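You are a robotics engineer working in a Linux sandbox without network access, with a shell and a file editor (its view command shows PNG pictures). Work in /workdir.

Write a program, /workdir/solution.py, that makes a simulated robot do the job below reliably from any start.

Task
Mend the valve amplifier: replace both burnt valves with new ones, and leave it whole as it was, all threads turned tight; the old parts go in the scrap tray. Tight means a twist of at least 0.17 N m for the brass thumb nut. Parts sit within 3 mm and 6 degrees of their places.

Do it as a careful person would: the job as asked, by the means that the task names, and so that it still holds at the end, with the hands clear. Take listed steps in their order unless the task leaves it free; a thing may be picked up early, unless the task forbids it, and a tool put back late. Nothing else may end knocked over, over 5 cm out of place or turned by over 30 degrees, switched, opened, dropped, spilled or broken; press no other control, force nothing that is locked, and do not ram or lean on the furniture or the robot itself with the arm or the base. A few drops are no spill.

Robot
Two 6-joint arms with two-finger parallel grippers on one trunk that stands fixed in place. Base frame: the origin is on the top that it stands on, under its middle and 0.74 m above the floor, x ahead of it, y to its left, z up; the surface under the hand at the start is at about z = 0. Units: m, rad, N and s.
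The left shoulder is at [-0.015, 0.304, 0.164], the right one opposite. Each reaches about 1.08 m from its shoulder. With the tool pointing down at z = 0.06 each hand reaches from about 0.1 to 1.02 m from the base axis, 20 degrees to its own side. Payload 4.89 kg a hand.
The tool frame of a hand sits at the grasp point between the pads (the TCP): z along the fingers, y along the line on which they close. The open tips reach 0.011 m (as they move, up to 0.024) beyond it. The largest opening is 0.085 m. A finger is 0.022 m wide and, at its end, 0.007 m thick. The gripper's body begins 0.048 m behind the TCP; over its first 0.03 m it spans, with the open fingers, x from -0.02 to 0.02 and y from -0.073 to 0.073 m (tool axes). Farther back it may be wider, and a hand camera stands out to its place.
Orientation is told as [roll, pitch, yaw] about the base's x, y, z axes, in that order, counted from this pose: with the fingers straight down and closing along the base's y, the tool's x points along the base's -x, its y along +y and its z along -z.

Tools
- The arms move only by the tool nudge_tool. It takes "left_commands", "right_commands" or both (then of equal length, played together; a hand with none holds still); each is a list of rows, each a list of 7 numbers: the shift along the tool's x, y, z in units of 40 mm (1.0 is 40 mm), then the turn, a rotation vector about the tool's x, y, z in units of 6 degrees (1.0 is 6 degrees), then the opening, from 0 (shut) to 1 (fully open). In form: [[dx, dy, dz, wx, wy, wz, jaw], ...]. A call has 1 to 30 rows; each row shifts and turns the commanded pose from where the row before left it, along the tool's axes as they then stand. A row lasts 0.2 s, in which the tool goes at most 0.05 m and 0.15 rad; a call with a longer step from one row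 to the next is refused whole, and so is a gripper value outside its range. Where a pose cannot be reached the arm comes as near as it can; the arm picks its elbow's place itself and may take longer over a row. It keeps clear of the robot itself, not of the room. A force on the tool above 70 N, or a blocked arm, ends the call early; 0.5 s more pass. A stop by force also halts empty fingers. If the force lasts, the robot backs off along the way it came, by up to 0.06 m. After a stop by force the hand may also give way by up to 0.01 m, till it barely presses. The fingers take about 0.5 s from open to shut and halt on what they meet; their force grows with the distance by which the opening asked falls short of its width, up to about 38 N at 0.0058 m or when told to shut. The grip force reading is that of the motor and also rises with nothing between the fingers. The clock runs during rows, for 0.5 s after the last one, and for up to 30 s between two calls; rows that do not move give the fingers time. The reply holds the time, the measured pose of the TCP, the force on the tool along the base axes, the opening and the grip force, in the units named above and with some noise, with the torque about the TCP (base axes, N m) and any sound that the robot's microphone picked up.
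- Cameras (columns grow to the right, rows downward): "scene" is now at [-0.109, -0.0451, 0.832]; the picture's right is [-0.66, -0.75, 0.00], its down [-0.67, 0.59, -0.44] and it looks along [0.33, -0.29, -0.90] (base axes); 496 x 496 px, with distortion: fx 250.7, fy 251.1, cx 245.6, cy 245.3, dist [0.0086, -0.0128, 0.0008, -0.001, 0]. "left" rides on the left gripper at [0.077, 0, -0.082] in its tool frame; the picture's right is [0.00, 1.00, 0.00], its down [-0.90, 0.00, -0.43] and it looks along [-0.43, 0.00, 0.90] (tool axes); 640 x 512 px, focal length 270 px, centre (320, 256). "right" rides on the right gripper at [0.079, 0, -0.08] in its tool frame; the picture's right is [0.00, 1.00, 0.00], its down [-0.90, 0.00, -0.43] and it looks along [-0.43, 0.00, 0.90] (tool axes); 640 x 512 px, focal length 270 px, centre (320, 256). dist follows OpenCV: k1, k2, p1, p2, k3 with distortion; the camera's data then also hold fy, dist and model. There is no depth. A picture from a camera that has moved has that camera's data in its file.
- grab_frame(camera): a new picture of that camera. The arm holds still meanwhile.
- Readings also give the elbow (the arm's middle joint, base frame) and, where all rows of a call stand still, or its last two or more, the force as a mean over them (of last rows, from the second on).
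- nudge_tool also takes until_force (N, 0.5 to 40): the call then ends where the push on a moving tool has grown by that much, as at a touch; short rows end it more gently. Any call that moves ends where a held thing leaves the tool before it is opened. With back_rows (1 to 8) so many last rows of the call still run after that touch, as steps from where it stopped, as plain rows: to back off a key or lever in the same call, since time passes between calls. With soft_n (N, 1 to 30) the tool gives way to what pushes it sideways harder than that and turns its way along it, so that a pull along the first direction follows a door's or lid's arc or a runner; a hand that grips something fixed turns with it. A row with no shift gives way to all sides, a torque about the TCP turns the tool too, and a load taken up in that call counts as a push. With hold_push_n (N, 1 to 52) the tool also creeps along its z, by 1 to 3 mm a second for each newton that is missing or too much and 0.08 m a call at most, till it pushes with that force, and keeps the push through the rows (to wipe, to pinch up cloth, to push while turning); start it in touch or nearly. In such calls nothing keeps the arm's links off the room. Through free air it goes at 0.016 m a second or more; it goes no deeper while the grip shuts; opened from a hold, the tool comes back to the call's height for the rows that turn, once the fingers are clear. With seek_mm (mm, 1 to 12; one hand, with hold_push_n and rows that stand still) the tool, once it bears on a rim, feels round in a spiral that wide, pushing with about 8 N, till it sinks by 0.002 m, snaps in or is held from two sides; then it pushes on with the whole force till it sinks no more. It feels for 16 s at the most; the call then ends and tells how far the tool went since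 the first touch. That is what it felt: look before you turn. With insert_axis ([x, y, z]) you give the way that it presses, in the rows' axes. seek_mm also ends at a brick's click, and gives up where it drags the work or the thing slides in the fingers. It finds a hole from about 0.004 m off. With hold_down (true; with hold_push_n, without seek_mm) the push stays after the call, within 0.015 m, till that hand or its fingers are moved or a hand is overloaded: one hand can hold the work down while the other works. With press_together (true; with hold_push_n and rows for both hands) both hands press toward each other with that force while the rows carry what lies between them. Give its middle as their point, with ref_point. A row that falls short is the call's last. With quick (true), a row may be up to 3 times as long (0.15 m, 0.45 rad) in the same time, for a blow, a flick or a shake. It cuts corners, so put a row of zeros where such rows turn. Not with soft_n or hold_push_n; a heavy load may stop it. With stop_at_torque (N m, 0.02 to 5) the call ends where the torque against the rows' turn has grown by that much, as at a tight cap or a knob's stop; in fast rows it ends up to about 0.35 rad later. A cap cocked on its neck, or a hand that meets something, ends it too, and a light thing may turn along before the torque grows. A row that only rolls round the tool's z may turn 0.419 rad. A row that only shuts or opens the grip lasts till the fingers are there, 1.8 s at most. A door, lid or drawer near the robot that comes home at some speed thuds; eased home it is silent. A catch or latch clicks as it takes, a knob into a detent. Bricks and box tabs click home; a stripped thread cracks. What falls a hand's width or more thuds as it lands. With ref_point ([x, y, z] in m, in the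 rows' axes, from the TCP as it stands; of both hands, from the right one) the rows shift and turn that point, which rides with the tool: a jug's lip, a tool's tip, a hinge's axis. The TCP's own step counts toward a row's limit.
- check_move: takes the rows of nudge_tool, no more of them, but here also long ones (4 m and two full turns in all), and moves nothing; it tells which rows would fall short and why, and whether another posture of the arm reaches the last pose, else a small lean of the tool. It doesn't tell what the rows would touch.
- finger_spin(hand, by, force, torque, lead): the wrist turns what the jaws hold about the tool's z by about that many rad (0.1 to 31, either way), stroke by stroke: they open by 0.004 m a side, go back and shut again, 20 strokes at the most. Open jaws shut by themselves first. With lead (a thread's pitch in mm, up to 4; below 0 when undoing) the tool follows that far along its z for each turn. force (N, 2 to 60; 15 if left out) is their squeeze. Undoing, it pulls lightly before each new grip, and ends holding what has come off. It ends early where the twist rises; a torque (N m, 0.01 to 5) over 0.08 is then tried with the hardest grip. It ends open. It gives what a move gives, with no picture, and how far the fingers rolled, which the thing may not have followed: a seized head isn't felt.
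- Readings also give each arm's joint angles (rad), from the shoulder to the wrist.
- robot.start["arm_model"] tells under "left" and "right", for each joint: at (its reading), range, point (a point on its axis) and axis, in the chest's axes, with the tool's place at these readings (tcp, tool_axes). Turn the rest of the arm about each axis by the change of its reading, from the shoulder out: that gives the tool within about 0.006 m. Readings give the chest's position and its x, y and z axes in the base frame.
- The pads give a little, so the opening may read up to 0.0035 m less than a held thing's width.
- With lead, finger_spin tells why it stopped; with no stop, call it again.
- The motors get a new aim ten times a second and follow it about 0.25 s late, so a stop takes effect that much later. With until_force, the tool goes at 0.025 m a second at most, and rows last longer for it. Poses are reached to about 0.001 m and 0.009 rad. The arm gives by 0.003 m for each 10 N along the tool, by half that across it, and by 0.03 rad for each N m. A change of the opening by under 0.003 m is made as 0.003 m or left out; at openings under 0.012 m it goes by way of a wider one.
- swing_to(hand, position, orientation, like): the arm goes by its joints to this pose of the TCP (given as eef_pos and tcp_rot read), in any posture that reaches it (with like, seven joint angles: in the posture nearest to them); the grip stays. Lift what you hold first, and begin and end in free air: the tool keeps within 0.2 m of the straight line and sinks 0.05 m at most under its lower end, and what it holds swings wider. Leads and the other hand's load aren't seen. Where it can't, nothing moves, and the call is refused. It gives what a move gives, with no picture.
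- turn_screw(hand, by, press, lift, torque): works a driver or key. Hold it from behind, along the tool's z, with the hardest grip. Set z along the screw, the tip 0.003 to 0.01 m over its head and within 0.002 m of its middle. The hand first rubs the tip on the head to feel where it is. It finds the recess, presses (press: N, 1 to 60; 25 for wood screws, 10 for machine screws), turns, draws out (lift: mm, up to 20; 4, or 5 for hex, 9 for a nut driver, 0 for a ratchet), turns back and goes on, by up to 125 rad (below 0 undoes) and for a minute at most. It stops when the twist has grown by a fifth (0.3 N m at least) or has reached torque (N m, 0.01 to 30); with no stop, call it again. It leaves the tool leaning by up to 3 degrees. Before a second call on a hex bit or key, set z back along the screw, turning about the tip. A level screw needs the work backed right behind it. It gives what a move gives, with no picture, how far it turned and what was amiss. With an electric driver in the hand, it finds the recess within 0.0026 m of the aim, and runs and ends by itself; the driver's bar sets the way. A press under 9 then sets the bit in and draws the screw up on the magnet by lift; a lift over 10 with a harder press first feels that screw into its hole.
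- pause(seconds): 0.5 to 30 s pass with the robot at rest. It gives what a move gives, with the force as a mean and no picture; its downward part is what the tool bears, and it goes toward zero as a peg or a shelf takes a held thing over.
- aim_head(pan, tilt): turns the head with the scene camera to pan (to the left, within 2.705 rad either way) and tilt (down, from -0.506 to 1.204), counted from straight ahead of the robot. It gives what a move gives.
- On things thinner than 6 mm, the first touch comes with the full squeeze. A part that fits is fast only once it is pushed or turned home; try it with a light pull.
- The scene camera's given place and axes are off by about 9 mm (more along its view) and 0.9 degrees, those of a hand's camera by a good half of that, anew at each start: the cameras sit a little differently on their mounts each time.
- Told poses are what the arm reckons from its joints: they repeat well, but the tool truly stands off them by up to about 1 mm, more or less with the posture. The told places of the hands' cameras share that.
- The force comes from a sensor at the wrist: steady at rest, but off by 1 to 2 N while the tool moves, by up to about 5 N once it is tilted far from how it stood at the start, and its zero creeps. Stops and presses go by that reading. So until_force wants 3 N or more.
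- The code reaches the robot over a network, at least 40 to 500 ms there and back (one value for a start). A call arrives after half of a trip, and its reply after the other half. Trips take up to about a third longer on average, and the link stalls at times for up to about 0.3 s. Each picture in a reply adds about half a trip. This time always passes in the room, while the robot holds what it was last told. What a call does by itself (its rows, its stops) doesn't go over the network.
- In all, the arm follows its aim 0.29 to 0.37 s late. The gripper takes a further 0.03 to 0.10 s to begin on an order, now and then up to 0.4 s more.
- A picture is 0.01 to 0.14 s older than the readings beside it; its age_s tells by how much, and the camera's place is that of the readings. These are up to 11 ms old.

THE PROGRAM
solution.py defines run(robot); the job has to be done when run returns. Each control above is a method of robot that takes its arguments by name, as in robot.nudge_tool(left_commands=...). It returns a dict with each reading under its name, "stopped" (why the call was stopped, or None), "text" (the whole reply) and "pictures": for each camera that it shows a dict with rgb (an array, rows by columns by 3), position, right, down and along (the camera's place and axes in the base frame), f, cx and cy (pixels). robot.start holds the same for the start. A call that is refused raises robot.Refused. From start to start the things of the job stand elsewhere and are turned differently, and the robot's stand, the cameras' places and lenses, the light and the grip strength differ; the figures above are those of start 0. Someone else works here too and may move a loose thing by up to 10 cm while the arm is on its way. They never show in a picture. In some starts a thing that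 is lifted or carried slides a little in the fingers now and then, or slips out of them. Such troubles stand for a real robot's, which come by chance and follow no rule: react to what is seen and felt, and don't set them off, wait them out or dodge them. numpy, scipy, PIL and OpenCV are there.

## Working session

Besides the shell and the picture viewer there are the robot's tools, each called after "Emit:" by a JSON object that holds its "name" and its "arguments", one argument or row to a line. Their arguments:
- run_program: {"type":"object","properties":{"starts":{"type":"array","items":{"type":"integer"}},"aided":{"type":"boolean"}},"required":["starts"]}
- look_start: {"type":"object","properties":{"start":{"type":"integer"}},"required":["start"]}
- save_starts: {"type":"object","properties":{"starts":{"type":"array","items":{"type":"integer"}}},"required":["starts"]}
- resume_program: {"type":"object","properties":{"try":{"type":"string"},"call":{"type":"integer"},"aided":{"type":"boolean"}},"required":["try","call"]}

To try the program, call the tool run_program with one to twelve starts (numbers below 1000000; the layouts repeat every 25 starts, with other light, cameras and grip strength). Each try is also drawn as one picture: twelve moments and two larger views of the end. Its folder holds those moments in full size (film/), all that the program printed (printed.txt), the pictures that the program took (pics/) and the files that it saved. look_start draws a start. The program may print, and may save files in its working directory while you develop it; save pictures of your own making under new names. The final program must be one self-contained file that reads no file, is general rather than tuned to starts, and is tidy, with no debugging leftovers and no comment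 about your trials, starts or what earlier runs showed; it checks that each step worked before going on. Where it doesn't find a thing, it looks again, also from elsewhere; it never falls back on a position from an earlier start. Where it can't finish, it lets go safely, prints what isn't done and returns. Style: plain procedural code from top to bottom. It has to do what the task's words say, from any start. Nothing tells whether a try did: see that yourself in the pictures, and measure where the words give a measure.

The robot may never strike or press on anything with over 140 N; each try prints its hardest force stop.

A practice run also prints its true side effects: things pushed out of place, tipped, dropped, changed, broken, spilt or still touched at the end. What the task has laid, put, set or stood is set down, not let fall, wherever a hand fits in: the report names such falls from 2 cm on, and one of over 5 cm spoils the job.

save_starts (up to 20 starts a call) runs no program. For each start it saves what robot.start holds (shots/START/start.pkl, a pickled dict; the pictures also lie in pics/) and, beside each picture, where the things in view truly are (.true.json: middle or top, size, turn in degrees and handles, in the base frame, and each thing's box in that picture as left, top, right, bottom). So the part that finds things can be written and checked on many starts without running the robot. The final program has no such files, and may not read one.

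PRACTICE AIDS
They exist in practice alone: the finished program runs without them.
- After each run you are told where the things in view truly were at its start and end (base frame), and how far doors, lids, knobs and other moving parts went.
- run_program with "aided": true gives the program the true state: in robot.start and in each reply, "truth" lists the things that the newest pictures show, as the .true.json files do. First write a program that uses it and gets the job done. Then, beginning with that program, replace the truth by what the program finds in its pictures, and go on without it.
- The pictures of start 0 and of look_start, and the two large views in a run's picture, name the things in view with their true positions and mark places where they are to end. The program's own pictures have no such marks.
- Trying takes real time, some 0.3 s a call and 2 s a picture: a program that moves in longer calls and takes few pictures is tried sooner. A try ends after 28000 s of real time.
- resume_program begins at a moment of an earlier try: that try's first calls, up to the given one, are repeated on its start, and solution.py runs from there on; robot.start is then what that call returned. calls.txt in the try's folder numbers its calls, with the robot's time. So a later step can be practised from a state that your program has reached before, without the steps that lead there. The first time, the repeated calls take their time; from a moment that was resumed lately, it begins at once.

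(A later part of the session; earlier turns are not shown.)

```bash
cd /workdir && cat tmp/lg.sh && cat runs/028_start38/log.txt | cut -c1-260 | head -70; cat src/dev.py
```

```text
#!/bin/bash
# lg.sh run from-pattern nth [to-pattern]
f=runs/$1/log.txt
sed -n "$2,$3p" $f | sed -e 's/stopped in row \([0-9]*\) (right hand): the force on the tool changed by as much as was asked.*/TOUCH row \1/' -e 's/nudge_ //' -e "s/{'until_force': \([0-9.]*\)}/uf\1/" -e 's/ deg / /' -e 's/moved mm //' -e 's/  */ /g' | grep -v '/look [0-9]* t=' | cut -c1-${4:-260}
== fold_left_arm () cpu 1
1 fold_left_arm/place_left_arm/swing_left nudge_ 17  t=4.2 l p=[0.2072, 0.156, 0.6997] rpy=[-0.002, -0.003, -0.061] F=[-0.5, -0.6, 0.1] gap=0.0852  
== find_amplifier () cpu 1
     fit find_amplifier/calibrate share 0.00 n 0 moved mm [0. 0. 0.] deg [0. 0. 0.] at [ 0.2428 -0.3672  0.    ] -68.1
2 find_amplifier/look nudge_ 2  t=6.3 r p=[0.2393, -0.3062, 0.4121] rpy=[-0.002, -0.002, 0.0] F=[0.1, 0.0, -0.5] gap=0.0852  
3 find_amplifier/look PICTURE v001
     fit find_amplifier/calibrate share 0.00 n 0 moved mm [0. 0. 0.] deg [0. 0. 0.] at [ 0.2428 -0.3672  0.    ] -68.1
4 find_amplifier/look nudge_ 2  t=8.4 r p=[0.2393, -0.3062, 0.4121] rpy=[-0.002, -0.002, 0.0] F=[-0.2, -0.1, 0.3] gap=0.0852  
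5 find_amplifier/look PICTURE v002
     fit find_amplifier/calibrate share 0.00 n 0 moved mm [0. 0. 0.] deg [0. 0. 0.] at [ 0.2428 -0.3672  0.    ] -68.1
6 find_amplifier/look nudge_ 2  t=10.6 r p=[0.2393, -0.3062, 0.4121] rpy=[-0.002, -0.002, 0.0] F=[0.2, 0.3, 0.1] gap=0.0852  
7 find_amplifier/look PICTURE v003
PRINT find_amplifier: the amplifier is not to be found
== RECOVER
     fit find_amplifier/calibrate share 0.00 n 0 moved mm [0. 0. 0.] deg [0. 0. 0.] at [ 0.244  -0.3672  0.    ] -69.0
8 find_amplifier/look nudge_ 2  t=12.8 r p=[0.2393, -0.3062, 0.4121] rpy=[-0.002, -0.002, 0.0] F=[-0.1, -0.3, -0.1] gap=0.0852  
9 find_amplifier/look PICTURE v004
     fit find_amplifier/calibrate share 0.00 n 0 moved mm [0. 0. 0.] deg [0. 0. 0.] at [ 0.244  -0.3672  0.    ] -69.0
10 find_amplifier/look nudge_ 2  t=14.9 r p=[0.2393, -0.3062, 0.4121] rpy=[-0.002, -0.002, 0.0] F=[0.5, -0.2, 0.2] gap=0.0852  
11 find_amplifier/look PICTURE v005
     fit find_amplifier/calibrate share 0.00 n 0 moved mm [0. 0. 0.] deg [0. 0. 0.] at [ 0.244  -0.3672  0.    ] -69.0
12 find_amplifier/look nudge_ 2  t=17.0 r p=[0.2393, -0.3062, 0.4121] rpy=[-0.002, -0.002, 0.0] F=[0.2, 0.0, 0.0] gap=0.0852  
13 find_amplifier/look PICTURE v006
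PRINT find_amplifier: the amplifier is not to be found
== RECOVER
     fit find_amplifier/calibrate share 0.00 n 0 moved mm [0. 0. 0.] deg [0. 0. 0.] at [ 0.2428 -0.3672  0.    ] -68.1
14 find_amplifier/look nudge_ 2  t=19.1 r p=[0.2393, -0.3062, 0.4121] rpy=[-0.002, -0.002, 0.0] F=[-0.2, -0.1, 0.0] gap=0.0852  
15 find_amplifier/look PICTURE v007
     fit find_amplifier/calibrate share 0.00 n 0 moved mm [0. 0. 0.] deg [0. 0. 0.] at [ 0.244  -0.3672  0.    ] -69.0
16 find_amplifier/look nudge_ 2  t=21.2 r p=[0.2393, -0.3062, 0.4121] rpy=[-0.002, -0.002, 0.0] F=[0.0, -0.1, 0.0] gap=0.0852  
17 find_amplifier/look PICTURE v008
     fit find_amplifier/calibrate share 0.00 n 0 moved mm [0. 0. 0.] deg [0. 0. 0.] at [ 0.2428 -0.3672  0.    ] -68.1
18 find_amplifier/look nudge_ 2  t=23.3 r p=[0.2393, -0.3062, 0.4121] rpy=[-0.002, -0.002, 0.0] F=[0.3, -0.2, 0.0] gap=0.0852  
19 find_amplifier/look PICTURE v009
PRINT find_amplifier: the amplifier is not to be found
== RECOVER
     fit find_amplifier/calibrate share 0.00 n 0 moved mm [0. 0. 0.] deg [0. 0. 0.] at [ 0.244  -0.3672  0.    ] -69.0
20 find_amplifier/look nudge_ 2  t=25.4 r p=[0.2393, -0.3062, 0.4121] rpy=[-0.002, -0.002, 0.0] F=[0.1, -0.3, 0.0] gap=0.0852  
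21 find_amplifier/look PICTURE v010
     fit find_amplifier/calibrate share 0.00 n 0 moved mm [0. 0. 0.] deg [0. 0. 0.] at [ 0.244  -0.3672  0.    ] -69.0
22 find_amplifier/look nudge_ 2  t=27.5 r p=[0.2393, -0.3062, 0.4121] rpy=[-0.002, -0.002, 0.0] F=[0.1, 0.0, 0.2] gap=0.0852  
23 find_amplifier/look PICTURE v011
     fit find_amplifier/calibrate share 0.00 n 0 moved mm [0. 0. 0.] deg [0. 0. 0.] at [ 0.244  -0.3672  0.    ] -69.0
24 find_amplifier/look nudge_ 2  t=29.5 r p=[0.2393, -0.3062, 0.4121] rpy=[-0.002, -0.002, 0.0] F=[-0.1, -0.3, -0.2] gap=0.0852  
25 find_amplifier/look PICTURE v012
PRINT find_amplifier: the amplifier is not to be found
PRINT Stopped: find_amplifier failed again and again. Not done: get ready, open amplifier, swap valves, close amplifier, slide amplifier back, draw hand back
END cpu 10


# ---------------------------------------------------------------- DEV ONLY
import pickle, time, sys, traceback
np.set_printoptions(precision=4, suppress=True, linewidth=250)
_LOG = open('log.txt', 'w'); _N = [0, 0]
def log(*a):
    print(*a, file=_LOG, flush=True)
def brief(r, h='right'):
    ex = {k: v for k, v in r.items() if not k.startswith(('left', 'right', 'chest', 'head', 'stop')) and k not in ('text', 'pictures', 'truth', 'clock', 'arm_model') and v}
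    return f"t={r['clock']:.1f} {h[0]} p={r[h+'_eef_pos']} rpy={r[h+'_tcp_rot']} F={r[h+'_contact_force']} gap={r[h+'_finger_gap']} {(r['stopped'] or '')[:200]} {ex or ''}"
def _stack():
    f = sys._getframe(2); names = []
    while f and f.f_code.co_name not in ('run', '_run', 'get_ready', 'open_amplifier', 'swap_valves', 'close_amplifier'):
        if not f.f_code.co_name.startswith(('<', '_', 'attempt', 'play')): names.append(f.f_code.co_name)
        f = f.f_back
    return '/'.join(names[::-1])
def _state():
    return {'THINGS': dict(THINGS), 'MOUNTED': dict(MOUNTED), 'STATE': {k: v for k, v in STATE.items() if k not in ('robot', 'reply', 'dev', 'first view', 'bench views', 'clutter', 'unsure')}}
class Spy:
    def __init__(s, robot):
        s.r = robot; s.start = robot.start; s.Refused = robot.Refused
    def __getattr__(s, name):
        def call(**k):
            _N[0] += 1; where = _stack()
            try: r = getattr(s.r, name)(**k)
            except s.Refused as e:
                log(_N[0], where, name, 'REFUSED', e); raise
            odd = [l for l in r['text'].split('\n') if 'leant' in l or 'out of reach' in l or 'touch' in l and 'first touch' not in l and not l.startswith('stopped')]
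            if odd and name != 'check_move': log('   ODD', odd); _print(_N[0], where, str(odd)[:170])
            if name == 'check_move':
                if 'short' in r['text']: log(_N[0], where, 'CHECK', r['text'][:200])
            elif name == 'grab_frame':
                _N[1] += 1; cam = k['camera']
                d = dict(r['pictures'][cam]); d['truth'] = r.get('truth'); d.update(_state()); d['where'] = where
                d['read'] = {a: v for a, v in STATE['reply'].items() if a not in ('pictures', 'text', 'truth')}
                pickle.dump(d, open(f'v{_N[1]:03d}_{cam}.pkl', 'wb')); log(_N[0], where, f'PICTURE v{_N[1]:03d}'); STATE['truth'] = r.get('truth')
            else:
                rows = k.get('right_commands') or k.get('left_commands') or []
                log(_N[0], where, name[:6], len(rows), {a: v for a, v in k.items() if 'commands' not in a} or '', brief(r, 'left' if 'left_commands' in k else 'right'))
                if r.get('heard') and r['heard'] not in ('pop', 'snap'): print(f"{_N[0]} {where} heard {r['heard']}"[:150])
            pickle.dump({**_state(), 'maps': {k: STATE.get(k) for k in ('clutter', 'unsure')} if name == 'grab_frame' else None}, open(f's{_N[0]:03d}.pkl', 'wb')) if name == 'grab_frame' else None
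            return r
        return call
_fit = fit
def fit(views, model, place, *a, **k):
    now, share = _fit(views, model, place, *a, **k); d = inverse(place) @ now
    log('     fit', _stack(), f'share {share:.2f} n {len(STATE["dev"][1]) if "dev" in STATE else 0} moved mm', (d[:3, 3] * 1e3).round(1), 'deg', np.degrees(turn_of(d)).round(1), 'at', now[:3, 3], round(np.degrees(yaw_of(now)), 1))
    return now, share
_matches = matches
def matches(name, *a, **k):
    m = _matches(name, *a, **k); log('     matches', name, [(round(float(s), 2), p[:2, 3].round(3).tolist()) for s, p in m]); return m
_attempt = attempt
def attempt(step, *what):
    log('==', step.__name__, str(what)[:40].replace('\n', ' '), 'cpu', round(time.process_time())); pickle.dump({**_state(), 'maps': {k: STATE.get(k) for k in ('clutter', 'unsure')}}, open(f'a{_N[0]:03d}.pkl', 'wb'))
    return _attempt(step, *what)
_recover = recover
def recover():
    log('== RECOVER'); _recover()
_print = print
def print(*a, **k):
    _print(*a, **k)
    if 'file' not in k: _print('PRINT', *a, file=_LOG, flush=True)
_run = run
def run(robot):
    try: _run(Spy(robot))
    except Exception:
        log(traceback.format_exc()); print('EXC', traceback.format_exc().splitlines()[-1])
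    log('END cpu', round(time.process_time()))
```

```bash
cd /workdir && cat src/d_see.py src/e_things.py
```

```text
# ---------------------------------------------------------------- seeing

def view_of(picture, on_hand):
    """A picture with its camera's frame, how far away the right arm is in it, and a mask of the rest."""
    axes = Rotation.from_matrix(np.column_stack([picture["right"], picture["down"], picture["along"]]))
    rgb = np.float32(picture["rgb"])
    view = {"told": frame(picture["position"], axes.as_matrix()), "on_hand": on_hand, "tool": measured(), "rgb": rgb,
            "open": np.ones(rgb.shape[:2], np.float32), "dist": picture.get("dist"),
            "focus": np.array([picture["f"], picture.get("fy", picture["f"])]),
            "middle": np.array([picture["cx"], picture["cy"]]) - 0.5}
    tools, links, radii, _ = arm_balls(np.delete(reading("joint angles"), 2))
    hand = hand_balls(float(reading("finger_gap")))[10:]
    centres = np.vstack([links[0, :40], apply(tools[0], hand[:, :3])]) - camera_of(view)[:3, 3]
    radii = np.r_[radii[:40] - 0.005, hand[:, 3] + 0.002]
    depth = rays_of(view) @ centres.T
    inside = radii ** 2 + depth ** 2 - np.sum(centres ** 2, 1)
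    depth = np.where((depth > 0) & (inside > 0), depth - np.sqrt(np.abs(inside)), 9).min(2)
    view["depth"] = cv2.resize(np.float32(depth), rgb.shape[1::-1], interpolation=cv2.INTER_NEAREST)
    return masked(view, depth < 9)


def camera_of(view, fix=None):
    return view["told"] @ (STATE["fix"] if fix is None else fix) if view["on_hand"] else view["told"]


def rays_of(view):
    """Directions of sight on a coarse grid over the picture."""
    rows, columns = view["open"].shape
    rays = np.dstack(np.meshgrid(np.arange(1.5, columns, 4), np.arange(1.5, rows, 4)))
    rays = np.dstack([(rays - view["middle"]) / view["focus"], np.ones(rays.shape[:2])])
    return rays / np.linalg.norm(rays, axis=2, keepdims=True) @ camera_of(view)[:3, :3].T


def masked(view, hidden):
    shown = cv2.resize(np.float32(~hidden), view["open"].shape[::-1], interpolation=cv2.INTER_NEAREST)
    return {**view, "open": view["open"] * shown}


def without(view, things, level=0.0):
    """The view with these things masked out, where they stand above this height."""
    eye, rays = camera_of(view)[:3, 3], rays_of(view)
    far = eye + rays * ((eye[2] - level - 0.004 * (level > 0.002)) / np.maximum(-rays[..., 2:], 0.1))
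    for place, boxes in things:
        view = masked(view, behind(eye, far, place, [bounds + [[-0.003], [0.003]] for bounds in boxes]))
    return view


def project(view, points, fix=None):
    local = apply(inverse(camera_of(view, fix)), points)
    ray = local[..., :2] / np.maximum(local[..., 2:], 1e-3)
    if view["dist"] is not None:
        square = np.minimum(np.sum(ray ** 2, -1, keepdims=True), 3)
        ray = ray * (1 + view["dist"][0] * square + view["dist"][1] * square ** 2)
    return ray * view["focus"] + view["middle"]


def sample(image, pixels):
    """The image at these pixels; 0 outside."""
    flat_list = np.float32(pixels).reshape(-1, 2)
    padded = np.pad(flat_list, ((0, -len(flat_list) % 1024), (0, 0))).reshape(-1, 1024, 2)
    values = cv2.remap(image, padded, None, cv2.INTER_LINEAR)
    return values.reshape(-1, *image.shape[2:])[:len(flat_list)].reshape(pixels.shape[:-1] + image.shape[2:])


def behind(eye, points, place, boxes):
    """Which of the points a thing's boxes hide from an eye."""
    start, ends = apply(inverse(place), eye), apply(inverse(place), points)
    way = ends - start + 1e-9
    hidden = np.zeros(points.shape[:-1], bool)
    for low, high in boxes:
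        a, b = (low + 0.0005 - start) / way, (high - 0.0005 - start) / way
        hidden |= np.maximum(np.minimum(a, b).max(-1), 0) < np.minimum(np.maximum(a, b).min(-1), 1)
    return hidden


def in_sight(view, points, things):
    eye = camera_of(view)[:3, 3]
    seen = sample(view["depth"], project(view, points)) > np.linalg.norm(points - eye, axis=-1) + 0.02
    for place, boxes in things:
        seen &= ~behind(eye, points, place, boxes)
    return seen


def patch(x, y, z, colour):
    """Rows (x, y, z, r, g, b) of a colour pattern."""
    return [(a, b, z, *colour) for a in np.atleast_1d(x) for b in np.atleast_1d(y)]


def shades(rgb, colours):
    """Lab values for matching with these colours, without glare; where they are equally red, without shadow too."""
    if np.ptp(colours[:, 0]) == 0:
        rgb = np.minimum(rgb * colours[0, 0] / np.maximum(rgb[..., :1], 30), 255)
    return cv2.cvtColor(np.float32(np.minimum(rgb, colours.max(0)) / 255), cv2.COLOR_RGB2Lab)


def likeness(view, pattern, spots):
    """How well the picture matches a pattern laid at each (x, y, yaw), from -1 to 1."""
    pattern = np.array(pattern)
    ground = spots[:, :1] + 1j * spots[:, 1:2] + np.exp(1j * spots[:, 2:]) * (pattern[:, 0] + 1j * pattern[:, 1])
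    pixels = project(view, np.dstack([ground.real, ground.imag, 0 * ground.real + pattern[:, 2]]))
    weight = np.float32(sample(view["open"], pixels) > 0.99)[..., None]
    count = weight.sum(1, keepdims=True) + 1e-6
    labs = [shades(rgb, pattern[:, 3:]) for rgb in (sample(view["rgb"], pixels), pattern[None, :, 3:])]
    seen, wanted = [weight * (lab - (weight * lab).sum(1, keepdims=True) / count) for lab in labs]
    shared, mine, theirs = [np.sum(a * b, (1, 2)) for a, b in ((seen, wanted), (seen, seen), (wanted, wanted))]
    strength = np.sqrt(np.maximum(mine, 0.5 * theirs) * theirs) + 1e-6
    return shared / strength * np.minimum(count.ravel() / len(pattern) + 0.2, 1)


def search(view, pattern, area, step, yaws, wanted=1):
    """The best matches of a pattern within area (x0, x1, y0, y1), as (likeness, frame)."""
    spots = np.array(np.meshgrid(np.arange(*area[:2], step), np.arange(*area[2:], step), yaws)).reshape(3, -1).T
    spots = spots[sample(view["open"], project(view, spots * [1, 1, 0] + UP * pattern[0][2])) > 0]
    if not len(spots):
        return []
    scores = np.concatenate([likeness(view, pattern, part) for part in np.array_split(spots, len(spots) // 8000 + 1)])
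    steps = np.array([step, step, np.ptp(yaws) / len(yaws)])
    around = np.array(np.meshgrid(*[np.linspace(-1, 1, 5)] * 3)).reshape(3, -1).T * steps
    matches = []
    for _ in range(wanted + 2):
        spot = spots[scores.argmax()]
        scores[np.linalg.norm(spots[:, :2] - spot[:2], axis=1) < 0.025] = -1
        for scale in (0.8, 0.4, 0.2):
            near = likeness(view, pattern, spot + around * scale)
            spot = spot + around[near.argmax()] * scale
        if all(np.linalg.norm(place[:2, 3] - spot[:2]) > 0.025 for _, place in matches):
            matches.append((near.max(), flat(spot[0], spot[1], 0, spot[2])))
    return sorted(matches, key=lambda match: -match[0])[:wanted]


def edge(start, end, count, contrast):
    """Rows (point, direction, colour step from its right side to its left) along a straight edge."""
    points = np.linspace(start, end, count + 2)[1:-1]
    return np.hstack([points, np.tile([*np.subtract(end, start), *contrast], (count, 1))])


def rectangle(x0, x1, y0, y1, z, contrast, spacing=0.005):
    ends = np.array([[x0, y0, z], [x1, y0, z], [x1, y1, z], [x0, y1, z], [x0, y0, z]])
    return np.vstack([edge(a, b, int(np.linalg.norm(b - a) / spacing), contrast) for a, b in zip(ends, ends[1:])])


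def circle(x, y, z, radius, contrast, count=24):
    angle = np.arange(count) * 2 * np.pi / count
    spokes = np.c_[np.cos(angle), np.sin(angle), 0 * angle]
    return np.hstack([[x, y, z] + radius * spokes, np.cross(UP, spokes), np.tile(contrast, (count, 1))])


def ring(x, y, z, radius, colour, count):
    return [(*row[:3], *colour) for row in circle(x, y, z, radius, colour, count)]


def edges_at(place, edges):
    return np.hstack([apply(place, edges[:, :3]), edges[:, 3:6] @ place[:3, :3].T, edges[:, 6:]])


def normals(view, place, edges, fix=None):
    """The pixels of edges, and the directions across them."""
    pixels = project(view, apply(place, edges[:, :3]), fix)
    along = project(view, apply(place, edges[:, :3] + 1e-4 * edges[:, 3:6]), fix) - pixels
    return pixels, along[:, ::-1] * [1, -1] / (np.linalg.norm(along, axis=1, keepdims=True) + 1e-12)


def contrast_of(steps, edges):
    """How much of these colour steps, given per edge, is of the sort that the edge has."""
    size = np.linalg.norm(edges[:, 6:9], axis=1, keepdims=True)
    return np.where(size > 0, np.einsum("ijk,ik->ij", steps, edges[:, 6:9]) / (size + 1e-9), np.linalg.norm(steps, axis=2))


def find_edges(view, place, edges, reach, fix):
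    """For each model edge: the pixel where the picture has it, its normal and its strength."""
    pixels, normal = normals(view, place, edges, fix)
    offsets = np.arange(-reach - 1.5, reach + 1.6, 0.5)
    line = pixels[:, None] + normal[:, None] * offsets[:, None]
    colours = sum(sample(view["rgb"], line + side * normal[:, None, ::-1] * [-1, 1]) for side in (-1.2, 0, 1.2)) / 3
    slope = contrast_of(colours[:, 4:] - colours[:, :-4], edges)
    offsets = offsets[2:-2]
    peak = (np.sqrt(np.maximum(slope, 0)) * np.exp(-0.5 * (offsets / reach) ** 2))[:, 1:-1].argmax(1) + 1
    rows = np.arange(len(edges))
    for _ in range(2):
        peak = np.clip(peak + np.argmax([slope[rows, peak + side] for side in (-1, 0, 1)], 0) - 1, 1, len(offsets) - 2)
    a, b, c = (slope[rows, peak + side] for side in (-1, 0, 1))
    offset = offsets[peak] + 0.25 * np.clip((a - c) / np.minimum(a - 2 * b + c, -1e-6), -1, 1)
    return pixels + normal * offset[:, None], normal, np.where((b >= a) & (b >= c), b, 0)


def visible_edges(view, model, place, fix=None):
    edges = model["edges"](apply(inverse(place), camera_of(view, fix)[:3, 3]))
    return edges[in_sight(view, apply(place, edges[:, :3]), [(place, model["boxes"]), *model["others"]])]


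def moved(place, model, by):
    return place @ model["pivot"] @ frame(by[:3], by[3:6]) @ inverse(model["pivot"])


def scan(view, model, place, spans):
    """Try all shifts and turns up to spans; returns how well the best one fits the picture, and that one."""
    edges = visible_edges(view, model, place)
    if len(edges) < 10:
        return 0.0, np.zeros(6)
    changes = np.array(list(product(*[np.linspace(-span, span, 15 if span else 1) for span in spans])))
    pixels = project(view, np.stack([apply(moved(place, model, by), edges[:, :3]) for by in changes], axis=1))
    across = 2.2 * normals(view, place, edges)[1][:, None]
    steps = sample(view["rgb"], pixels + across) - sample(view["rgb"], pixels - across)
    scores = np.tanh(contrast_of(steps, edges) / 50).mean(0)
    best = np.argmax(scores - 0.03 * np.sum((changes / np.maximum(spans, 1e-9)) ** 2, axis=1))
    return scores[best], changes[best]


def fit(views, model, place, freedom, first=np.zeros(6), reaches=(4, 3, 3, 2, 2), calibrate=False):
    """Move a thing's frame, from a first change on, till its edges lie on those in the pictures.

    freedom is how far it may be off along and about the axes of the model's pivot. With calibrate,
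    the hand camera's mounting is fitted too. Returns the frame and the share of the visible edges
    that were found where they belong.
    """
    scale = np.r_[freedom, np.array([0.005, 0.005, 0.005, 0.01, 0.01, 0.01]) * calibrate]
    free = np.flatnonzero(scale)
    change = np.r_[first, np.zeros(6)]

    def frames(values):
        return moved(place, model, values), STATE["fix"] @ frame(values[6:9], values[9:])

    def misses(values):
        now, fix = frames(values)
        return np.concatenate([np.sum((project(view, apply(now, points), fix) - pixels) * normal, 1)
                               for view, points, pixels, normal, _ in found])

    for reach in reaches:
        now, fix = frames(change)
        seen = [(view, visible_edges(view, model, now, fix)) for view in views]
        found = [(view, edges[:, :3], *find_edges(view, now, edges, reach, fix)) for view, edges in seen if len(edges)]
        if not found:
            return place, 0.0
        trust = np.clip((np.concatenate([item[4] for item in found]) - 5) / 20, 0, 1)
        for _ in range(3):
            miss = misses(change)
            slopes = np.array([misses(change + 1e-3 * scale * np.eye(12)[i]) - miss for i in free]).T * 1e3
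            weighted = slopes.T * trust / (1 + (miss / max(0.25 * reach, 0.8)) ** 2)
            change[free] -= scale[free] * np.linalg.solve(weighted @ slopes + np.eye(len(free)),
                                                          weighted @ miss + change[free] / scale[free])
    miss = misses(change)
    now, STATE["fix"] = frames(change)
    STATE["dev"] = (found, miss, trust)
    return now, np.sum((np.abs(miss) < 1.3) & (trust > 0.1)) / max(len(trust), 20)


GRID = np.dstack(np.meshgrid(np.arange(-0.1, 0.6, 0.004), np.arange(-1.2, 0.5, 0.004), 0.0))


def bare_wood(view):
    """For each cell of the bench: how near a view shows it, whether as plain wood, whether with a lead or the like."""
    rgb = cv2.GaussianBlur(view["rgb"], (0, 0), 1.0) + 1
    red, green, blue = rgb.transpose(2, 0, 1)
    warm = (red > 1.15 * green) & (green > 1.4 * blue) & (red > 110)
    usual = np.median(rgb[warm], axis=0) if warm.any() else np.array(WOOD)
    tint = green / red - usual[1] / usual[0]
    glare = (red > 0.95 * usual[0]) & (tint > 0)
    wood = glare | (red > 0.42 * usual[0]) & (np.abs(tint) < 0.1) & (blue / red < usual[2] / usual[0] + 0.17)
    steep = cv2.morphologyEx(np.log(green), cv2.MORPH_GRADIENT, np.ones((3, 3))) > 0.22
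    slim = cv2.morphologyEx((green + blue) / red, cv2.MORPH_TOPHAT, np.ones((13, 13))) > 0.2
    pixels = project(view, GRID)
    shown = sample(view["open"], pixels) > 0.99
    nearness = shown / np.linalg.norm(GRID - camera_of(view)[:3, 3], axis=2)
    return nearness, shown * sample(np.float32(wood & ~steep), pixels), shown * sample(np.float32(slim), pixels)


def map_bench(views):
    """Note how far each cell of the bench is from odds and ends, and from anything not seen to be free."""
    nearness, wood, slim = np.stack([bare_wood(without(view, THINGS.values())) for view in views], axis=1)
    slim = np.take_along_axis(slim, nearness.argmax(0)[None], 0)[0] > 0.5
    wood = np.sum(wood * nearness ** 3, 0) > 0.35 * np.sum(nearness ** 3, 0)
    wood = (cv2.medianBlur(np.uint8(wood), 3) > 0) & ~slim | STATE["vacated"]
    known = np.zeros_like(wood)
    for place, boxes in THINGS.values():
        known |= box_distance(GRID + 0.003 * UP, place, boxes) < 0.03
    STATE["clutter"], STATE["unsure"] = distances(wood | known), distances(wood)


def distances(free):
    return cv2.distanceTransform(np.uint8(free), cv2.DIST_L2, 5) * 0.004


def note_vacated(place, boxes):
    """The bench is free where a thing has been taken away."""
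    STATE["vacated"] |= box_distance(GRID + 0.01 * UP, place, boxes) < 0.012
    for name in ("clutter", "unsure"):
        STATE[name] = distances((STATE[name] > 0) | STATE["vacated"])


def bench_distance(name, points):
    return sample(STATE[name], (points[..., :2] - GRID[0, 0, :2]) / 0.004)


# ---------------------------------------------------------------- the things of the job
#
# A kind of thing has boxes that contain it, a colour pattern to find it by (with the step and the
# least likeness of that search), its edges for an eye, and the width and height at which the jaws
# take it. "freedom" is how far it may be from where it is expected, along and about its own axes;
# "play" is the same for it in the fingers, in the tool's axes. Its frame lies under its middle, with
# x along its length; a valve's frame lies at the tips of its pins, with z along the valve.

WOOD, RED, BLACK, GREY = (182, 135, 70), (105, 65, 55), (62, 57, 50), (140, 130, 115)
BRASS, YELLOW, BLUE, GREEN = (215, 160, 45), (150, 120, 50), (85, 100, 135), (75, 125, 65)
BROWN, WHITE, SOOT, ORANGE = (85, 48, 20), (170, 155, 135), (42, 36, 32), (182, 108, 58)
DARKER, LIGHTER, GOLDEN, GREYER, EITHER = (-0.8, -1, -0.4), (1, 1, 1), (1, 0.7, 0), (-1, -0.2, 0.6), (0, 0, 0)
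STUDS, SOCKETS = (-0.078, 0.078), (-0.044, 0.0, 0.044)
DECK = 0.055
FLATS = np.radians(15)      # a valve's glass has twelve flats, turned by this against the square of its pins
UPRIGHT = {"rest": np.eye(4), "freedom": (0.005, 0.005, 0, 0, 0, 0.05), "play": (0.003, 0.0005, 0.003, 0, 0.015, 0),
           "period": np.pi, "least": 0.45, "share": 0.5}

AMPLIFIER_EDGES = np.vstack(
    [rectangle(x - 0.0145, x + 0.0145, 0.065, 0.1124, 0.1065, LIGHTER, 0.004) for x in (-0.065, 0.065)]
    + [rectangle(-0.0855, 0.0855, -0.046, -0.0302, 0.055, (0.5, 1, -0.2), 0.007),
       rectangle(-0.1196, 0.1196, -0.0496, 0.1196, 0.054, DARKER, 0.012),
       circle(0, 0.091, 0.0945, 0.0117, (-0.6, 0.2, 1), 12)])
CLOSED_EDGES = np.vstack([AMPLIFIER_EDGES, rectangle(-0.095, 0.095, -0.027, 0.027, 0.159, DARKER, 0.01)]
                         + [circle(x, 0, 0.172, 0.0121, GOLDEN, 20) for x in STUDS])
AMPLIFIER = {
    **UPRIGHT,
    "boxes": [box(-0.119, 0.119, -0.049, 0.119, 0, 0.053), box(0.07, 0.1, -0.065, -0.049, 0.01, 0.042),
              box(-0.1, -0.03, 0.066, 0.112, 0.05, 0.105), box(0.03, 0.1, 0.066, 0.112, 0.05, 0.105),
              box(-0.011, 0.011, 0.08, 0.102, 0.05, 0.094)]
    + [box(x - 0.005, x + 0.005, -0.005, 0.005, 0.05, 0.171) for x in STUDS],
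    "patterns": [patch((-0.111, 0.111), (-0.035, 0.0, 0.04, 0.08, 0.11), 0.055, RED)
    + patch((-0.08, -0.04, 0.0, 0.04, 0.08), 0.052, 0.055, RED)
    + patch((-0.07, -0.035, 0.0, 0.035, 0.07), -0.038, 0.055, YELLOW)
    + patch((-0.065, 0.065), (0.074, 0.089, 0.104), 0.106, GREY)
    + patch((-0.09, -0.04, 0.04, 0.09), (0.078, 0.1), 0.104, BLACK)
    + patch((-0.004, 0.004), (0.087, 0.095), 0.095, BLUE)
    + patch((-0.132, 0.132), (-0.03, 0.03, 0.09), 0.054, WOOD)
    + patch((-0.09, -0.02, 0.05), (-0.062, 0.14), 0.054, WOOD)],
    "edges": lambda eye: AMPLIFIER_EDGES, "step": 0.012, "period": 2 * np.pi, "least": 0.3, "width": 0.07}
CLOSED_PATTERN = (AMPLIFIER["patterns"][0] + patch((-0.055, -0.02, 0.02, 0.055), (-0.016, 0.016), 0.159, BLACK)
                  + patch((-0.084, -0.072, 0.072, 0.084), (-0.005, 0.005), 0.172, BRASS))

CAGE = {
    **UPRIGHT,
    "boxes": [box(-0.095, 0.095, -0.027, 0.027, 0, 0.104), box(-0.025, 0.025, -0.006, 0.006, 0.104, 0.124)],
    "patterns": [patch((-0.088, -0.06, -0.03, 0.03, 0.06, 0.088), (-0.02, 0.02), 0.104, BLACK)
    + patch((-0.085, -0.03, 0.03, 0.085), (-0.036, 0.036), 0.104, WOOD)
    + patch((-0.104, 0.104), (-0.015, 0.015), 0.104, WOOD)],
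    "edges": lambda eye: rectangle(-0.095, 0.095, -0.027, 0.027, 0.104, (-1, -0.4, -0.2), 0.004),
    "step": 0.008, "width": 0.012, "grip": 0.131}

BAR = {
    **UPRIGHT,
    "boxes": [box(-0.088, 0.088, -0.01, 0.01, 0, 0.012)],
    "patterns": [patch((-0.085, -0.068, -0.035, 0.0, 0.035, 0.068, 0.085), (-0.006, 0.006), 0.012, ORANGE)
    + patch((-0.08, -0.04, 0.0, 0.04, 0.08), (-0.018, 0.018), 0.006, WOOD)
    + patch((-0.096, 0.096), (-0.005, 0.005), 0.006, WOOD)],
    "edges": lambda eye: np.vstack([rectangle(-0.088, 0.088, -0.01, 0.01, 0.012, EITHER, 0.004)]
                                   + [circle(x, 0, 0.012, 0.004, (-1, -0.4, 0), 16) for x in STUDS]),
    "step": 0.006, "width": 0.02, "grip": 0.026}


def nut_pattern(top, hole, around):
    return ring(0, 0, 0.013, 0.009, top, 12) + ring(0, 0, 0.013, 0.001, hole, 4) + ring(0, 0, 0.008, 0.019, around, 12)


NUT = {
    **UPRIGHT,
    "boxes": [box(-0.012, 0.012, -0.012, 0.012, 0, 0.013)],
    "patterns": [nut_pattern(BRASS, BROWN, WOOD), nut_pattern((55, 35, 5), (20, 6, 0), (110, 75, 35))],
    "edges": lambda eye: np.vstack([circle(0, 0, 0.013, 0.0121, EITHER, 28), circle(0, 0, 0.013, 0.003, DARKER, 16)]),
    "freedom": (0.005, 0.005, 0, 0, 0, 0), "play": (0.003, 0.0003, 0.002, 0, 0, 0),
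    "step": 0.003, "period": 0, "share": 0.65, "width": 0.025, "grip": 0.027}

TRAY = {
    **UPRIGHT,
    "boxes": [box(-0.055, 0.055, -0.075, 0.075, 0, 0.004)]
    + [box(x - 0.002, x + 0.002, -0.075, 0.075, 0, 0.032) for x in (-0.053, 0.053)]
    + [box(-0.055, 0.055, y - 0.002, y + 0.002, 0, 0.032) for y in (-0.073, 0.073)],
    "patterns": [patch((-0.048, 0.048), np.linspace(-0.068, 0.068, 5), 0.03, GREEN)
    + patch((-0.025, 0.025), (-0.068, -0.03, 0.03, 0.068), 0.03, GREEN)
    + patch((-0.064, 0.064), (-0.06, -0.02, 0.02, 0.06), 0.026, WOOD)
    + patch((-0.035, 0.0, 0.035), (-0.084, 0.084), 0.026, WOOD)],
    "edges": lambda eye: rectangle(-0.0548, 0.0548, -0.0748, 0.0748, 0.032, (-1, 0.3, 0), 0.007),
    "step": 0.01, "least": 0.55, "share": 0.55}

HOLDER = {
    **UPRIGHT,
    "boxes": [box(-0.03, 0.03, -0.07, 0.07, 0, 0.022)],
    "patterns": [[row for y in (-0.035, 0.035) for row in patch((-0.005, 0.005), (y - 0.005, y + 0.005), 0.022, BROWN)
                + patch((-0.017, 0.017), (y - 0.012, y, y + 0.012), 0.022, WOOD) + patch(0, (y - 0.017, y + 0.017), 0.022, WOOD)]],
    "edges": lambda eye: np.vstack([rectangle(-0.03, 0.03, -0.07, 0.07, 0.022, EITHER, 0.01)]
                                   + [circle(0, y, 0.022, 0.011, DARKER, 24) for y in (-0.035, 0.035)]),
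    "step": 0.006, "least": 0.6, "share": 0.8}

LEAFLET_PATTERN = (patch(0, np.linspace(-0.195, 0.195, 9), 0.008, BROWN) + patch(0, np.linspace(-0.195, 0.195, 5), 0.085, BROWN)
                   + patch(-0.008, np.linspace(-0.195, 0.195, 9), 0, WOOD) + patch(0.012, np.linspace(-0.195, 0.195, 5), 0.115, WHITE))


def valve_edges(eye):
    """The outline of a valve's base, anode and dome. Seen from the top, the glass mirrors and hides what is in it."""
    out = np.hypot(*eye[:2])
    slant = np.arctan2(out, eye[2] - 0.0685)
    rim = circle(0, 0, 0.0145, 0.0161, GREYER, 48)
    near = rim[:, 0] > 0.016 ** 2 / out
    edges = [rim[near] if eye[2] > 0.014 else rim[~near] * [1, 1, 1, -1, -1, -1, 1, 1, 1]]
    dome = circle(0, 0, 0.0015, 0.0141, EITHER, 40) if slant < 0.85 else circle(0, 0, 0.001, 0.0125, GREYER, 32)
    dome = edges_at(frame((0, 0, 0.0685), (0, slant, 0)), dome)
    edges.append(dome[dome[:, 2] > 0.068])
    if out > 0.04 and slant < 0.85:
        bands = np.vstack([circle(0, 0, 0.031, 0.016, EITHER, 40), circle(0, 0, 0.062, 0.0142, EITHER, 48)])
        edges.append(bands[bands[:, 0] > 0.008])
    for radius, low, high, count in [(0.0159, 0.014, 0.031, 9), (0.0102, 0.039, 0.06, 9), (0.0125, 0.062, 0.069, 4)]:
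        if out > 0.04 and (slant > 0.85 or radius > 0.015):
            x, y = radius ** 2 / out, radius * np.sqrt(1 - (radius / out) ** 2)
            edges += [edge((x, y, low), (x, y, high), count, GREYER), edge((x, -y, high), (x, -y, low), count, GREYER)]
    return edges_at(flat(0, 0, 0, np.arctan2(eye[1], eye[0])), np.vstack(edges))


VALVE = {
    "boxes": [box(-0.007, 0.007, -0.007, 0.007, 0, 0.014), box(-0.0145, 0.0145, -0.0145, 0.0145, 0.014, 0.081)],
    "patterns": [patch((-0.024, -0.019, -0.014), (-0.012, -0.004, 0.004, 0.012), 0.017, SOOT)
    + patch((-0.002, 0.006, 0.014), (-0.005, 0.005), 0.016, BLACK) + patch((0.026, 0.032), (-0.007, 0.007), 0.016, SOOT)
    + patch((-0.024, -0.015), (-0.021, 0.021), 0.016, WOOD) + patch((-0.004, 0.005, 0.014, 0.032), (-0.016, 0.016), 0.016, WOOD)
    + patch((-0.038, 0.046), (-0.01, 0.01), 0.016, WOOD)],
    "rest": frame((-0.041, 0, 0.0174), (0, np.radians(92.6), 0)),
    "freedom": (0, 0.005, 0.005, 0.1, 0, 0), "play": (0.002, 0.0005, 0.003, 0.02, 0.03, 0.02),
    "edges": valve_edges, "step": 0.007, "period": 2 * np.pi, "least": 0.5, "share": 0.5, "width": 0.0285, "grip": 0.07}

END_FOR_END = inverse(VALVE["rest"]) @ flat(0.01, 0, 0, np.pi) @ VALVE["rest"]

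PINS = np.array(list(product((-0.006, 0.006), (-0.006, 0.006), [0.0016])))
PIN_EDGES = np.vstack([circle(0, 0, 0.014, 0.0153, DARKER, 48)] + [circle(*pin, 0.0017, LIGHTER, 12) for pin in PINS])

SEATS = {"cage": flat(0, 0, DECK), "bar": flat(0, 0, 0.142),
         **{f"nut {i}": flat(x, 0, 0.159) for i, x in enumerate(STUDS)},
         **{f"valve {i}": flat(x, 0, 0.058) for i, x in enumerate(SOCKETS)}}
NUTS, SPARES = ("nut 0", "nut 1"), ("spare 0", "spare 1")
THREAD_TURNS = 6.3          # turns of a nut, 1 mm each, from where its thread takes to its seat
MEETING = flat(0.33, -0.03, 0.36, -1.0) @ frame(turn=(0, np.pi / 2, 0))     # the left hand, holding a valve upright
STANDS = ((0.3, -0.3), (0.38, -0.32), (0.25, -0.24), (0.38, -0.24))         # the right hand, while the left arm swings
IN_LEFT_HAND = frame((0.019, 0, 0.011), (0, -np.pi / 2, 0))
KINDS = {"amplifier": AMPLIFIER, "cage": CAGE, "bar": BAR, "nut": NUT, "tray": TRAY, "holder": HOLDER,
         "valve": VALVE, "spare": VALVE}


def kind_of(name):
    return KINDS[name.split()[0]]


def put(name, place):
    """Note where a thing is; what is mounted on the amplifier goes with it."""
    THINGS[name] = (place, kind_of(name)["boxes"])
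    if name == "amplifier":
        for part, seat in MOUNTED.items():
            put(part, place @ seat)


def put_leaflet(front):
    """The leaflets stand in a row behind the work, each a board leaning back on a block."""
    THINGS["leaflet block"] = (flat(front, 0), [box(0, 0.5, -2, 2, 0, 0.105), box(-0.006, 0.5, -2, 2, 0.08, 0.118)])
    THINGS["leaflet"] = (frame((front, 0, 0.1), (0, 0.6, 0)), [box(0, 0.3, -2, 2, 0, 0.33)])


def place_of(name):
    return THINGS[name][0]


def model_of(name):
    """What a thing's fit needs: its edges, the boxes that hide them, its own and other things', and a pivot."""
    kind, parts = kind_of(name), MOUNTED if name == "amplifier" else {}
    boxes = kind["boxes"] + [bounds + seat[:3, 3] for part, seat in parts.items() for bounds in kind_of(part)["boxes"]]
    others = [thing for other, thing in THINGS.items() if other != name and other not in parts]
    if STATE["held"] and STATE["held"]["name"] != name:
        others.append((measured() @ STATE["held"]["grip"], kind_of(STATE["held"]["name"])["boxes"]))
    return {"edges": kind["edges"], "boxes": [] if kind is VALVE else boxes, "others": others,
            "pivot": frame((0, 0, 0.045 if kind is VALVE else 0))}


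def hold(name, grip):
    """Note that a thing is in the right hand, at this frame in the tool's frame."""
    if name in THINGS:
        STATE["taken from"] = (THINGS.pop(name)[0], MOUNTED.pop(name, None))
    balls = balls_of(kind_of(name)["boxes"])
    STATE["held"] = {"name": name, "grip": grip, "balls": np.c_[apply(grip, balls[:, :3]), balls[:, 3]]}


def holding():
    """The name of what the right hand holds, or None."""
    return STATE["held"] and STATE["held"]["name"]


def is_lying(name):
    return abs(place_of(name)[2, 2]) < 0.5


def middle_of(name):
    return apply(place_of(name), (0, 0, 0.04 if kind_of(name) is VALVE else 0.01))


def is_in_tray(name):
    return bool(np.all(np.abs(apply(inverse(place_of("tray")), middle_of(name))[:2]) < (0.05, 0.07)))
```

```bash
cd /workdir && cat tmp/base.py tmp/t39.py; ls runs/028_start38 | head -40; ls runs/027_start38 | head -5; sed -n 1,30p runs/027_start38/log.txt | cut -c1-220
```

```text
import pickle,glob,os,sys,time
for f in ('a_head','b_arm','c_move','d_see','e_things','f_find','g_hand','h_job'):
    if os.path.exists(f'/workdir/src/{f}.py'): exec(open(f'/workdir/src/{f}.py').read())
np.set_printoptions(precision=4,suppress=True,linewidth=200)
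STATE['fix']=np.eye(4); STATE['held']=None
def L(f): return pickle.load(open(f,'rb'))
def V(f):
    d=L(f); STATE['reply']=d['read']; v=view_of(d,'scene' not in f and 'left' not in f); v['truth']=d['truth']; v['name']=f; v['tool']=measured(); v['read']=d['read']; return v
def TR(s):
    T=[]
    for f in glob.glob(f'/workdir/sv/{s}/*.pkl'):
        for t in L(f)['truth']:
            if 'centre' in t and not any(t['name']==o['name'] and np.linalg.norm(np.subtract(t['centre'],o['centre']))<.015 for o in T): T.append(t)
    return T
def amp_true(T):
    c=[t for t in T if t['name']=='valve cage'][0]; return flat(*c['centre'][:2],0,np.radians(c['yaw']))
def show(views,sc=1,crop=None,cols=2,out='tmp/a.png',dev=True):
    ims=[]; k=0; found,miss,trust=STATE['dev']
    for v in views:
        im=cv2.resize(np.uint8(v['rgb'][:,:,::-1]*(0.6+0.4*v['open'][...,None])),None,fx=sc,fy=sc,interpolation=cv2.INTER_CUBIC); k=0
        for w,pts,px,n,st in found:
            if w is v:
                for p,nn,m,t in zip(px,n,miss[k:],trust[k:]):
                    q=(p+nn*m+.5)*sc-.5; cv2.circle(im,tuple(int(round(a*16)) for a in q),16,(0,255,0) if abs(m)<1.3 and t>.1 else (0,0,255),-1,16,4)
            k+=len(pts)
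        if crop: im=im[int(crop[1]*sc):int(crop[3]*sc),int(crop[0]*sc):int(crop[2]*sc)]
        ims.append(im)
    if out is None: return ims
    sheet(ims,cols,out)
def sheet(ims,cols,out='tmp/a.png'):
    H=max(i.shape[0] for i in ims); W=max(i.shape[1] for i in ims)
    ims=[cv2.copyMakeBorder(i,0,H-i.shape[0],0,W-i.shape[1],0) for i in ims]
    while len(ims)%cols: ims.append(ims[0]*0)
    cv2.imwrite(out,np.vstack([np.hstack(ims[i:i+cols]) for i in range(0,len(ims),cols)]))
def W(run,n,cam='right'):
    """a view of a logged run, with the state as it was"""
    d=L(glob.glob(f'/workdir/runs/{run}/v{n:03d}_*.pkl')[0]); THINGS.clear(); THINGS.update(d['THINGS']); MOUNTED.clear(); MOUNTED.update(d['MOUNTED']); STATE.update(d['STATE'])
    return V(glob.glob(f'/workdir/runs/{run}/v{n:03d}_*.pkl')[0])
def zoom(v,point,s,out=360,gamma=1,pts=None,label=None):
    c=project(v,np.array(point,float)); k=out/(2*s); A=np.float32([[k,0,out/2-k*c[0]],[0,k,out/2-k*c[1]]])
    im=cv2.warpAffine(np.uint8(255*(v['rgb'][:,:,::-1]/255)**gamma),A,(out,out),flags=cv2.INTER_CUBIC)
    if pts is not None:
        for q in project(v,np.array(pts))@A[:,:2].T+A[:,2]: cv2.circle(im,tuple(int(round(a*16)) for a in q),14,(0,255,0),-1,16,4)
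    if label: cv2.putText(im,str(label),(4,16),0,.5,(255,255,255),1)
    return im
def near(v,word,p):
    return min([t for t in v['truth'] if word in t['name'] and 'centre' in t and 'holder' not in t['name']],key=lambda t:np.linalg.norm(np.subtract(t['centre'],p)))
__name__='x'; exec(open('/workdir/tmp/mock.py').read())
def why(joints,gap,load=None,skip=()):
    tools, arm, radii, link = arm_balls(joints); hand=hand_balls(gap) if load is None else np.vstack([hand_balls(gap),load])
    held=apply(tools[0],hand[:,:3]); out=[]
    for n,(p,b) in THINGS.items():
        d=box_distance(arm[0,link>0],p,b)-radii[link>0]; out.append((round(float(d.min()),4),n,'link%d'%link[link>0][d.argmin()]))
        if n not in skip: d=box_distance(held,p,b)-hand[:,3]; out.append((round(float(d.min()),4),n,'hand%d'%d.argmin()))
    return round(float(clearance(joints,gap,load,skip,True)[0]),4),sorted(out)[:3]
def report():
    a=place_of('amplifier'); print('amp',a[:2,3],np.degrees(yaw_of(a)),'studs r',[np.linalg.norm(apply(a,(x,0,0))[:2]-FOOT) for x in STUDS])
    for n in SPARES:
        if n not in THINGS or n in MOUNTED: continue
        p=place_of(n); print(n,middle_of(n),'r',np.linalg.norm(middle_of(n)[:2]-FOOT))
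        G=list(islice(usable_grips(n),40)); print('  usable',len(G),sum(g['handy'] for g in G))
        for g in G[:40:8]:
            q=joints_for(backed(p@g['tool'],HOVER)); print('   ',g['handy'],q,round(room_at(p@g['tool'],g['gap'],(n,)),4),why(q,g['gap'],skip=(n,)), find_path(joints_for(STATE['tool']),q,g['gap']) is not None)
    q=joints_for(STATE['tool']); print('sweep',[(round(h,1),)+tuple(why(np.r_[h,0,.8,.8,1.57,0],.04)[1][0]) for h in np.arange(0,-2.1,-.3)])
_oa=open_amplifier
def open_amplifier(): report(); _oa(); report()
if len(sys.argv)>1:
  for s in map(int,sys.argv[1:]):
    STATE.clear(); THINGS.clear(); MOUNTED.clear(); STATE.update(s=s,looks=0); print(s); run(Bot(L(f'/workdir/shots/{s}/start.pkl')))
a000.pkl
a001.pkl
calls.txt
film
film.png
log.txt
pics
printed.txt
s003.pkl
s005.pkl
s007.pkl
s009.pkl
s011.pkl
s013.pkl
s015.pkl
s017.pkl
s019.pkl
s021.pkl
s023.pkl
s025.pkl
solution.py
v001_right.pkl
v002_right.pkl
v003_right.pkl
v004_right.pkl
v005_right.pkl
v006_right.pkl
v007_right.pkl
v008_right.pkl
v009_right.pkl
v010_right.pkl
v011_right.pkl
v012_right.pkl
a000.pkl
a001.pkl
a021.pkl
a029.pkl
a066.pkl
== fold_left_arm () cpu 0
1 fold_left_arm/swing_left nudge_ 17  t=4.2 l p=[0.2072, 0.156, 0.6997] rpy=[-0.002, -0.003, -0.061] F=[-0.5, -0.6, 0.1] gap=0.0852  
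== find_amplifier () cpu 0
3 find_amplifier/calibrate/travel nudge_ 3  t=6.5 r p=[0.289, -0.3486, 0.4398] rpy=[0.0, -0.002, 0.002] F=[-0.2, 0.6, 0.8] gap=0.0852  
4 find_amplifier/calibrate/look nudge_ 2  t=7.6 r p=[0.289, -0.3486, 0.4398] rpy=[-0.002, -0.002, 0.0] F=[-0.7, 0.5, 0.7] gap=0.0852  
5 find_amplifier/calibrate/look PICTURE v001
7 find_amplifier/calibrate/travel nudge_ 12  t=11.1 r p=[0.2892, -0.3485, 0.4395] rpy=[0.0, -0.002, 1.4] F=[0.1, 0.0, 0.2] gap=0.0852  
8 find_amplifier/calibrate/look nudge_ 2  t=12.3 r p=[0.2892, -0.3485, 0.4395] rpy=[0.0, -0.002, 1.396] F=[0.0, -0.5, 0.0] gap=0.0852  
9 find_amplifier/calibrate/look PICTURE v002
11 find_amplifier/calibrate/travel nudge_ 24  t=18.3 r p=[0.289, -0.3486, 0.4397] rpy=[0.003, 0.002, -1.4] F=[-0.3, -0.3, 0.4] gap=0.0852  
12 find_amplifier/calibrate/look nudge_ 2  t=19.4 r p=[0.289, -0.3486, 0.4397] rpy=[0.004, 0.001, -1.398] F=[-0.5, -0.1, 0.3] gap=0.0852  
13 find_amplifier/calibrate/look PICTURE v003
     fit find_amplifier/calibrate share 0.96 n 725 moved mm [2.6 4.8 0. ] deg [0.  0.  0.6] at [ 0.2482 -0.3678  0.    ] -67.4
15 find_amplifier/calibrate/travel nudge_ 15  t=23.7 r p=[0.3166, -0.3387, 0.2501] rpy=[0.005, 0.007, 0.386] F=[0.0, -0.9, 0.2] gap=0.0852  
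16 find_amplifier/calibrate/look nudge_ 2  t=24.8 r p=[0.3166, -0.3388, 0.2502] rpy=[0.005, 0.007, 0.384] F=[-0.2, -1.0, 0.1] gap=0.0852  
17 find_amplifier/calibrate/look PICTURE v004
19 find_amplifier/calibrate/travel nudge_ 13  t=28.6 r p=[0.2526, -0.312, 0.2798] rpy=[-0.005, 0.004, 1.953] F=[0.8, -0.1, -0.1] gap=0.0852  
20 find_amplifier/calibrate/look nudge_ 2  t=29.7 r p=[0.2526, -0.312, 0.2797] rpy=[-0.003, 0.003, 1.951] F=[0.5, -0.3, -0.1] gap=0.0852  
21 find_amplifier/calibrate/look PICTURE v005
     fit find_amplifier/calibrate share 0.97 n 1117 moved mm [-0.3 -0.   0. ] deg [ 0.   0.  -0.3] at [ 0.2481 -0.3676  0.    ] -67.7
== find_tray () cpu 2
23 find_tray/survey/views_of/travel nudge_ 9  t=33.0 r p=[0.292, -0.1114, 0.4199] rpy=[0.0, 0.002, 0.929] F=[0.1, -0.2, 0.6] gap=0.0852  
24 find_tray/survey/views_of/look nudge_ 2  t=34.1 r p=[0.2919, -0.1115, 0.4201] rpy=[-0.002, 0.0, 0.929] F=[-0.2, -0.5, 0.3] gap=0.0852  
25 find_tray/survey/views_of/look PICTURE v006
27 find_tray/survey/views_of/travel nudge_ 12  t=37.7 r p=[0.2974, -0.137, 0.42] rpy=[0.002, 0.0, -0.475] F=[0.3, 0.1, 0.5] gap=0.0852  
28 find_tray/survey/views_of/look nudge_ 2  t=38.8 r p=[0.2975, -0.1369, 0.42] rpy=[0.002, 0.0, -0.473] F=[0.6, 0.3, 0.4] gap=0.0852  
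29 find_tray/survey/views_of/look PICTURE v007
     matches tray [(0.72, [0.156, -0.086])]
     matches tray [(0.69, [0.16, -0.085])]
     matches tray []
```

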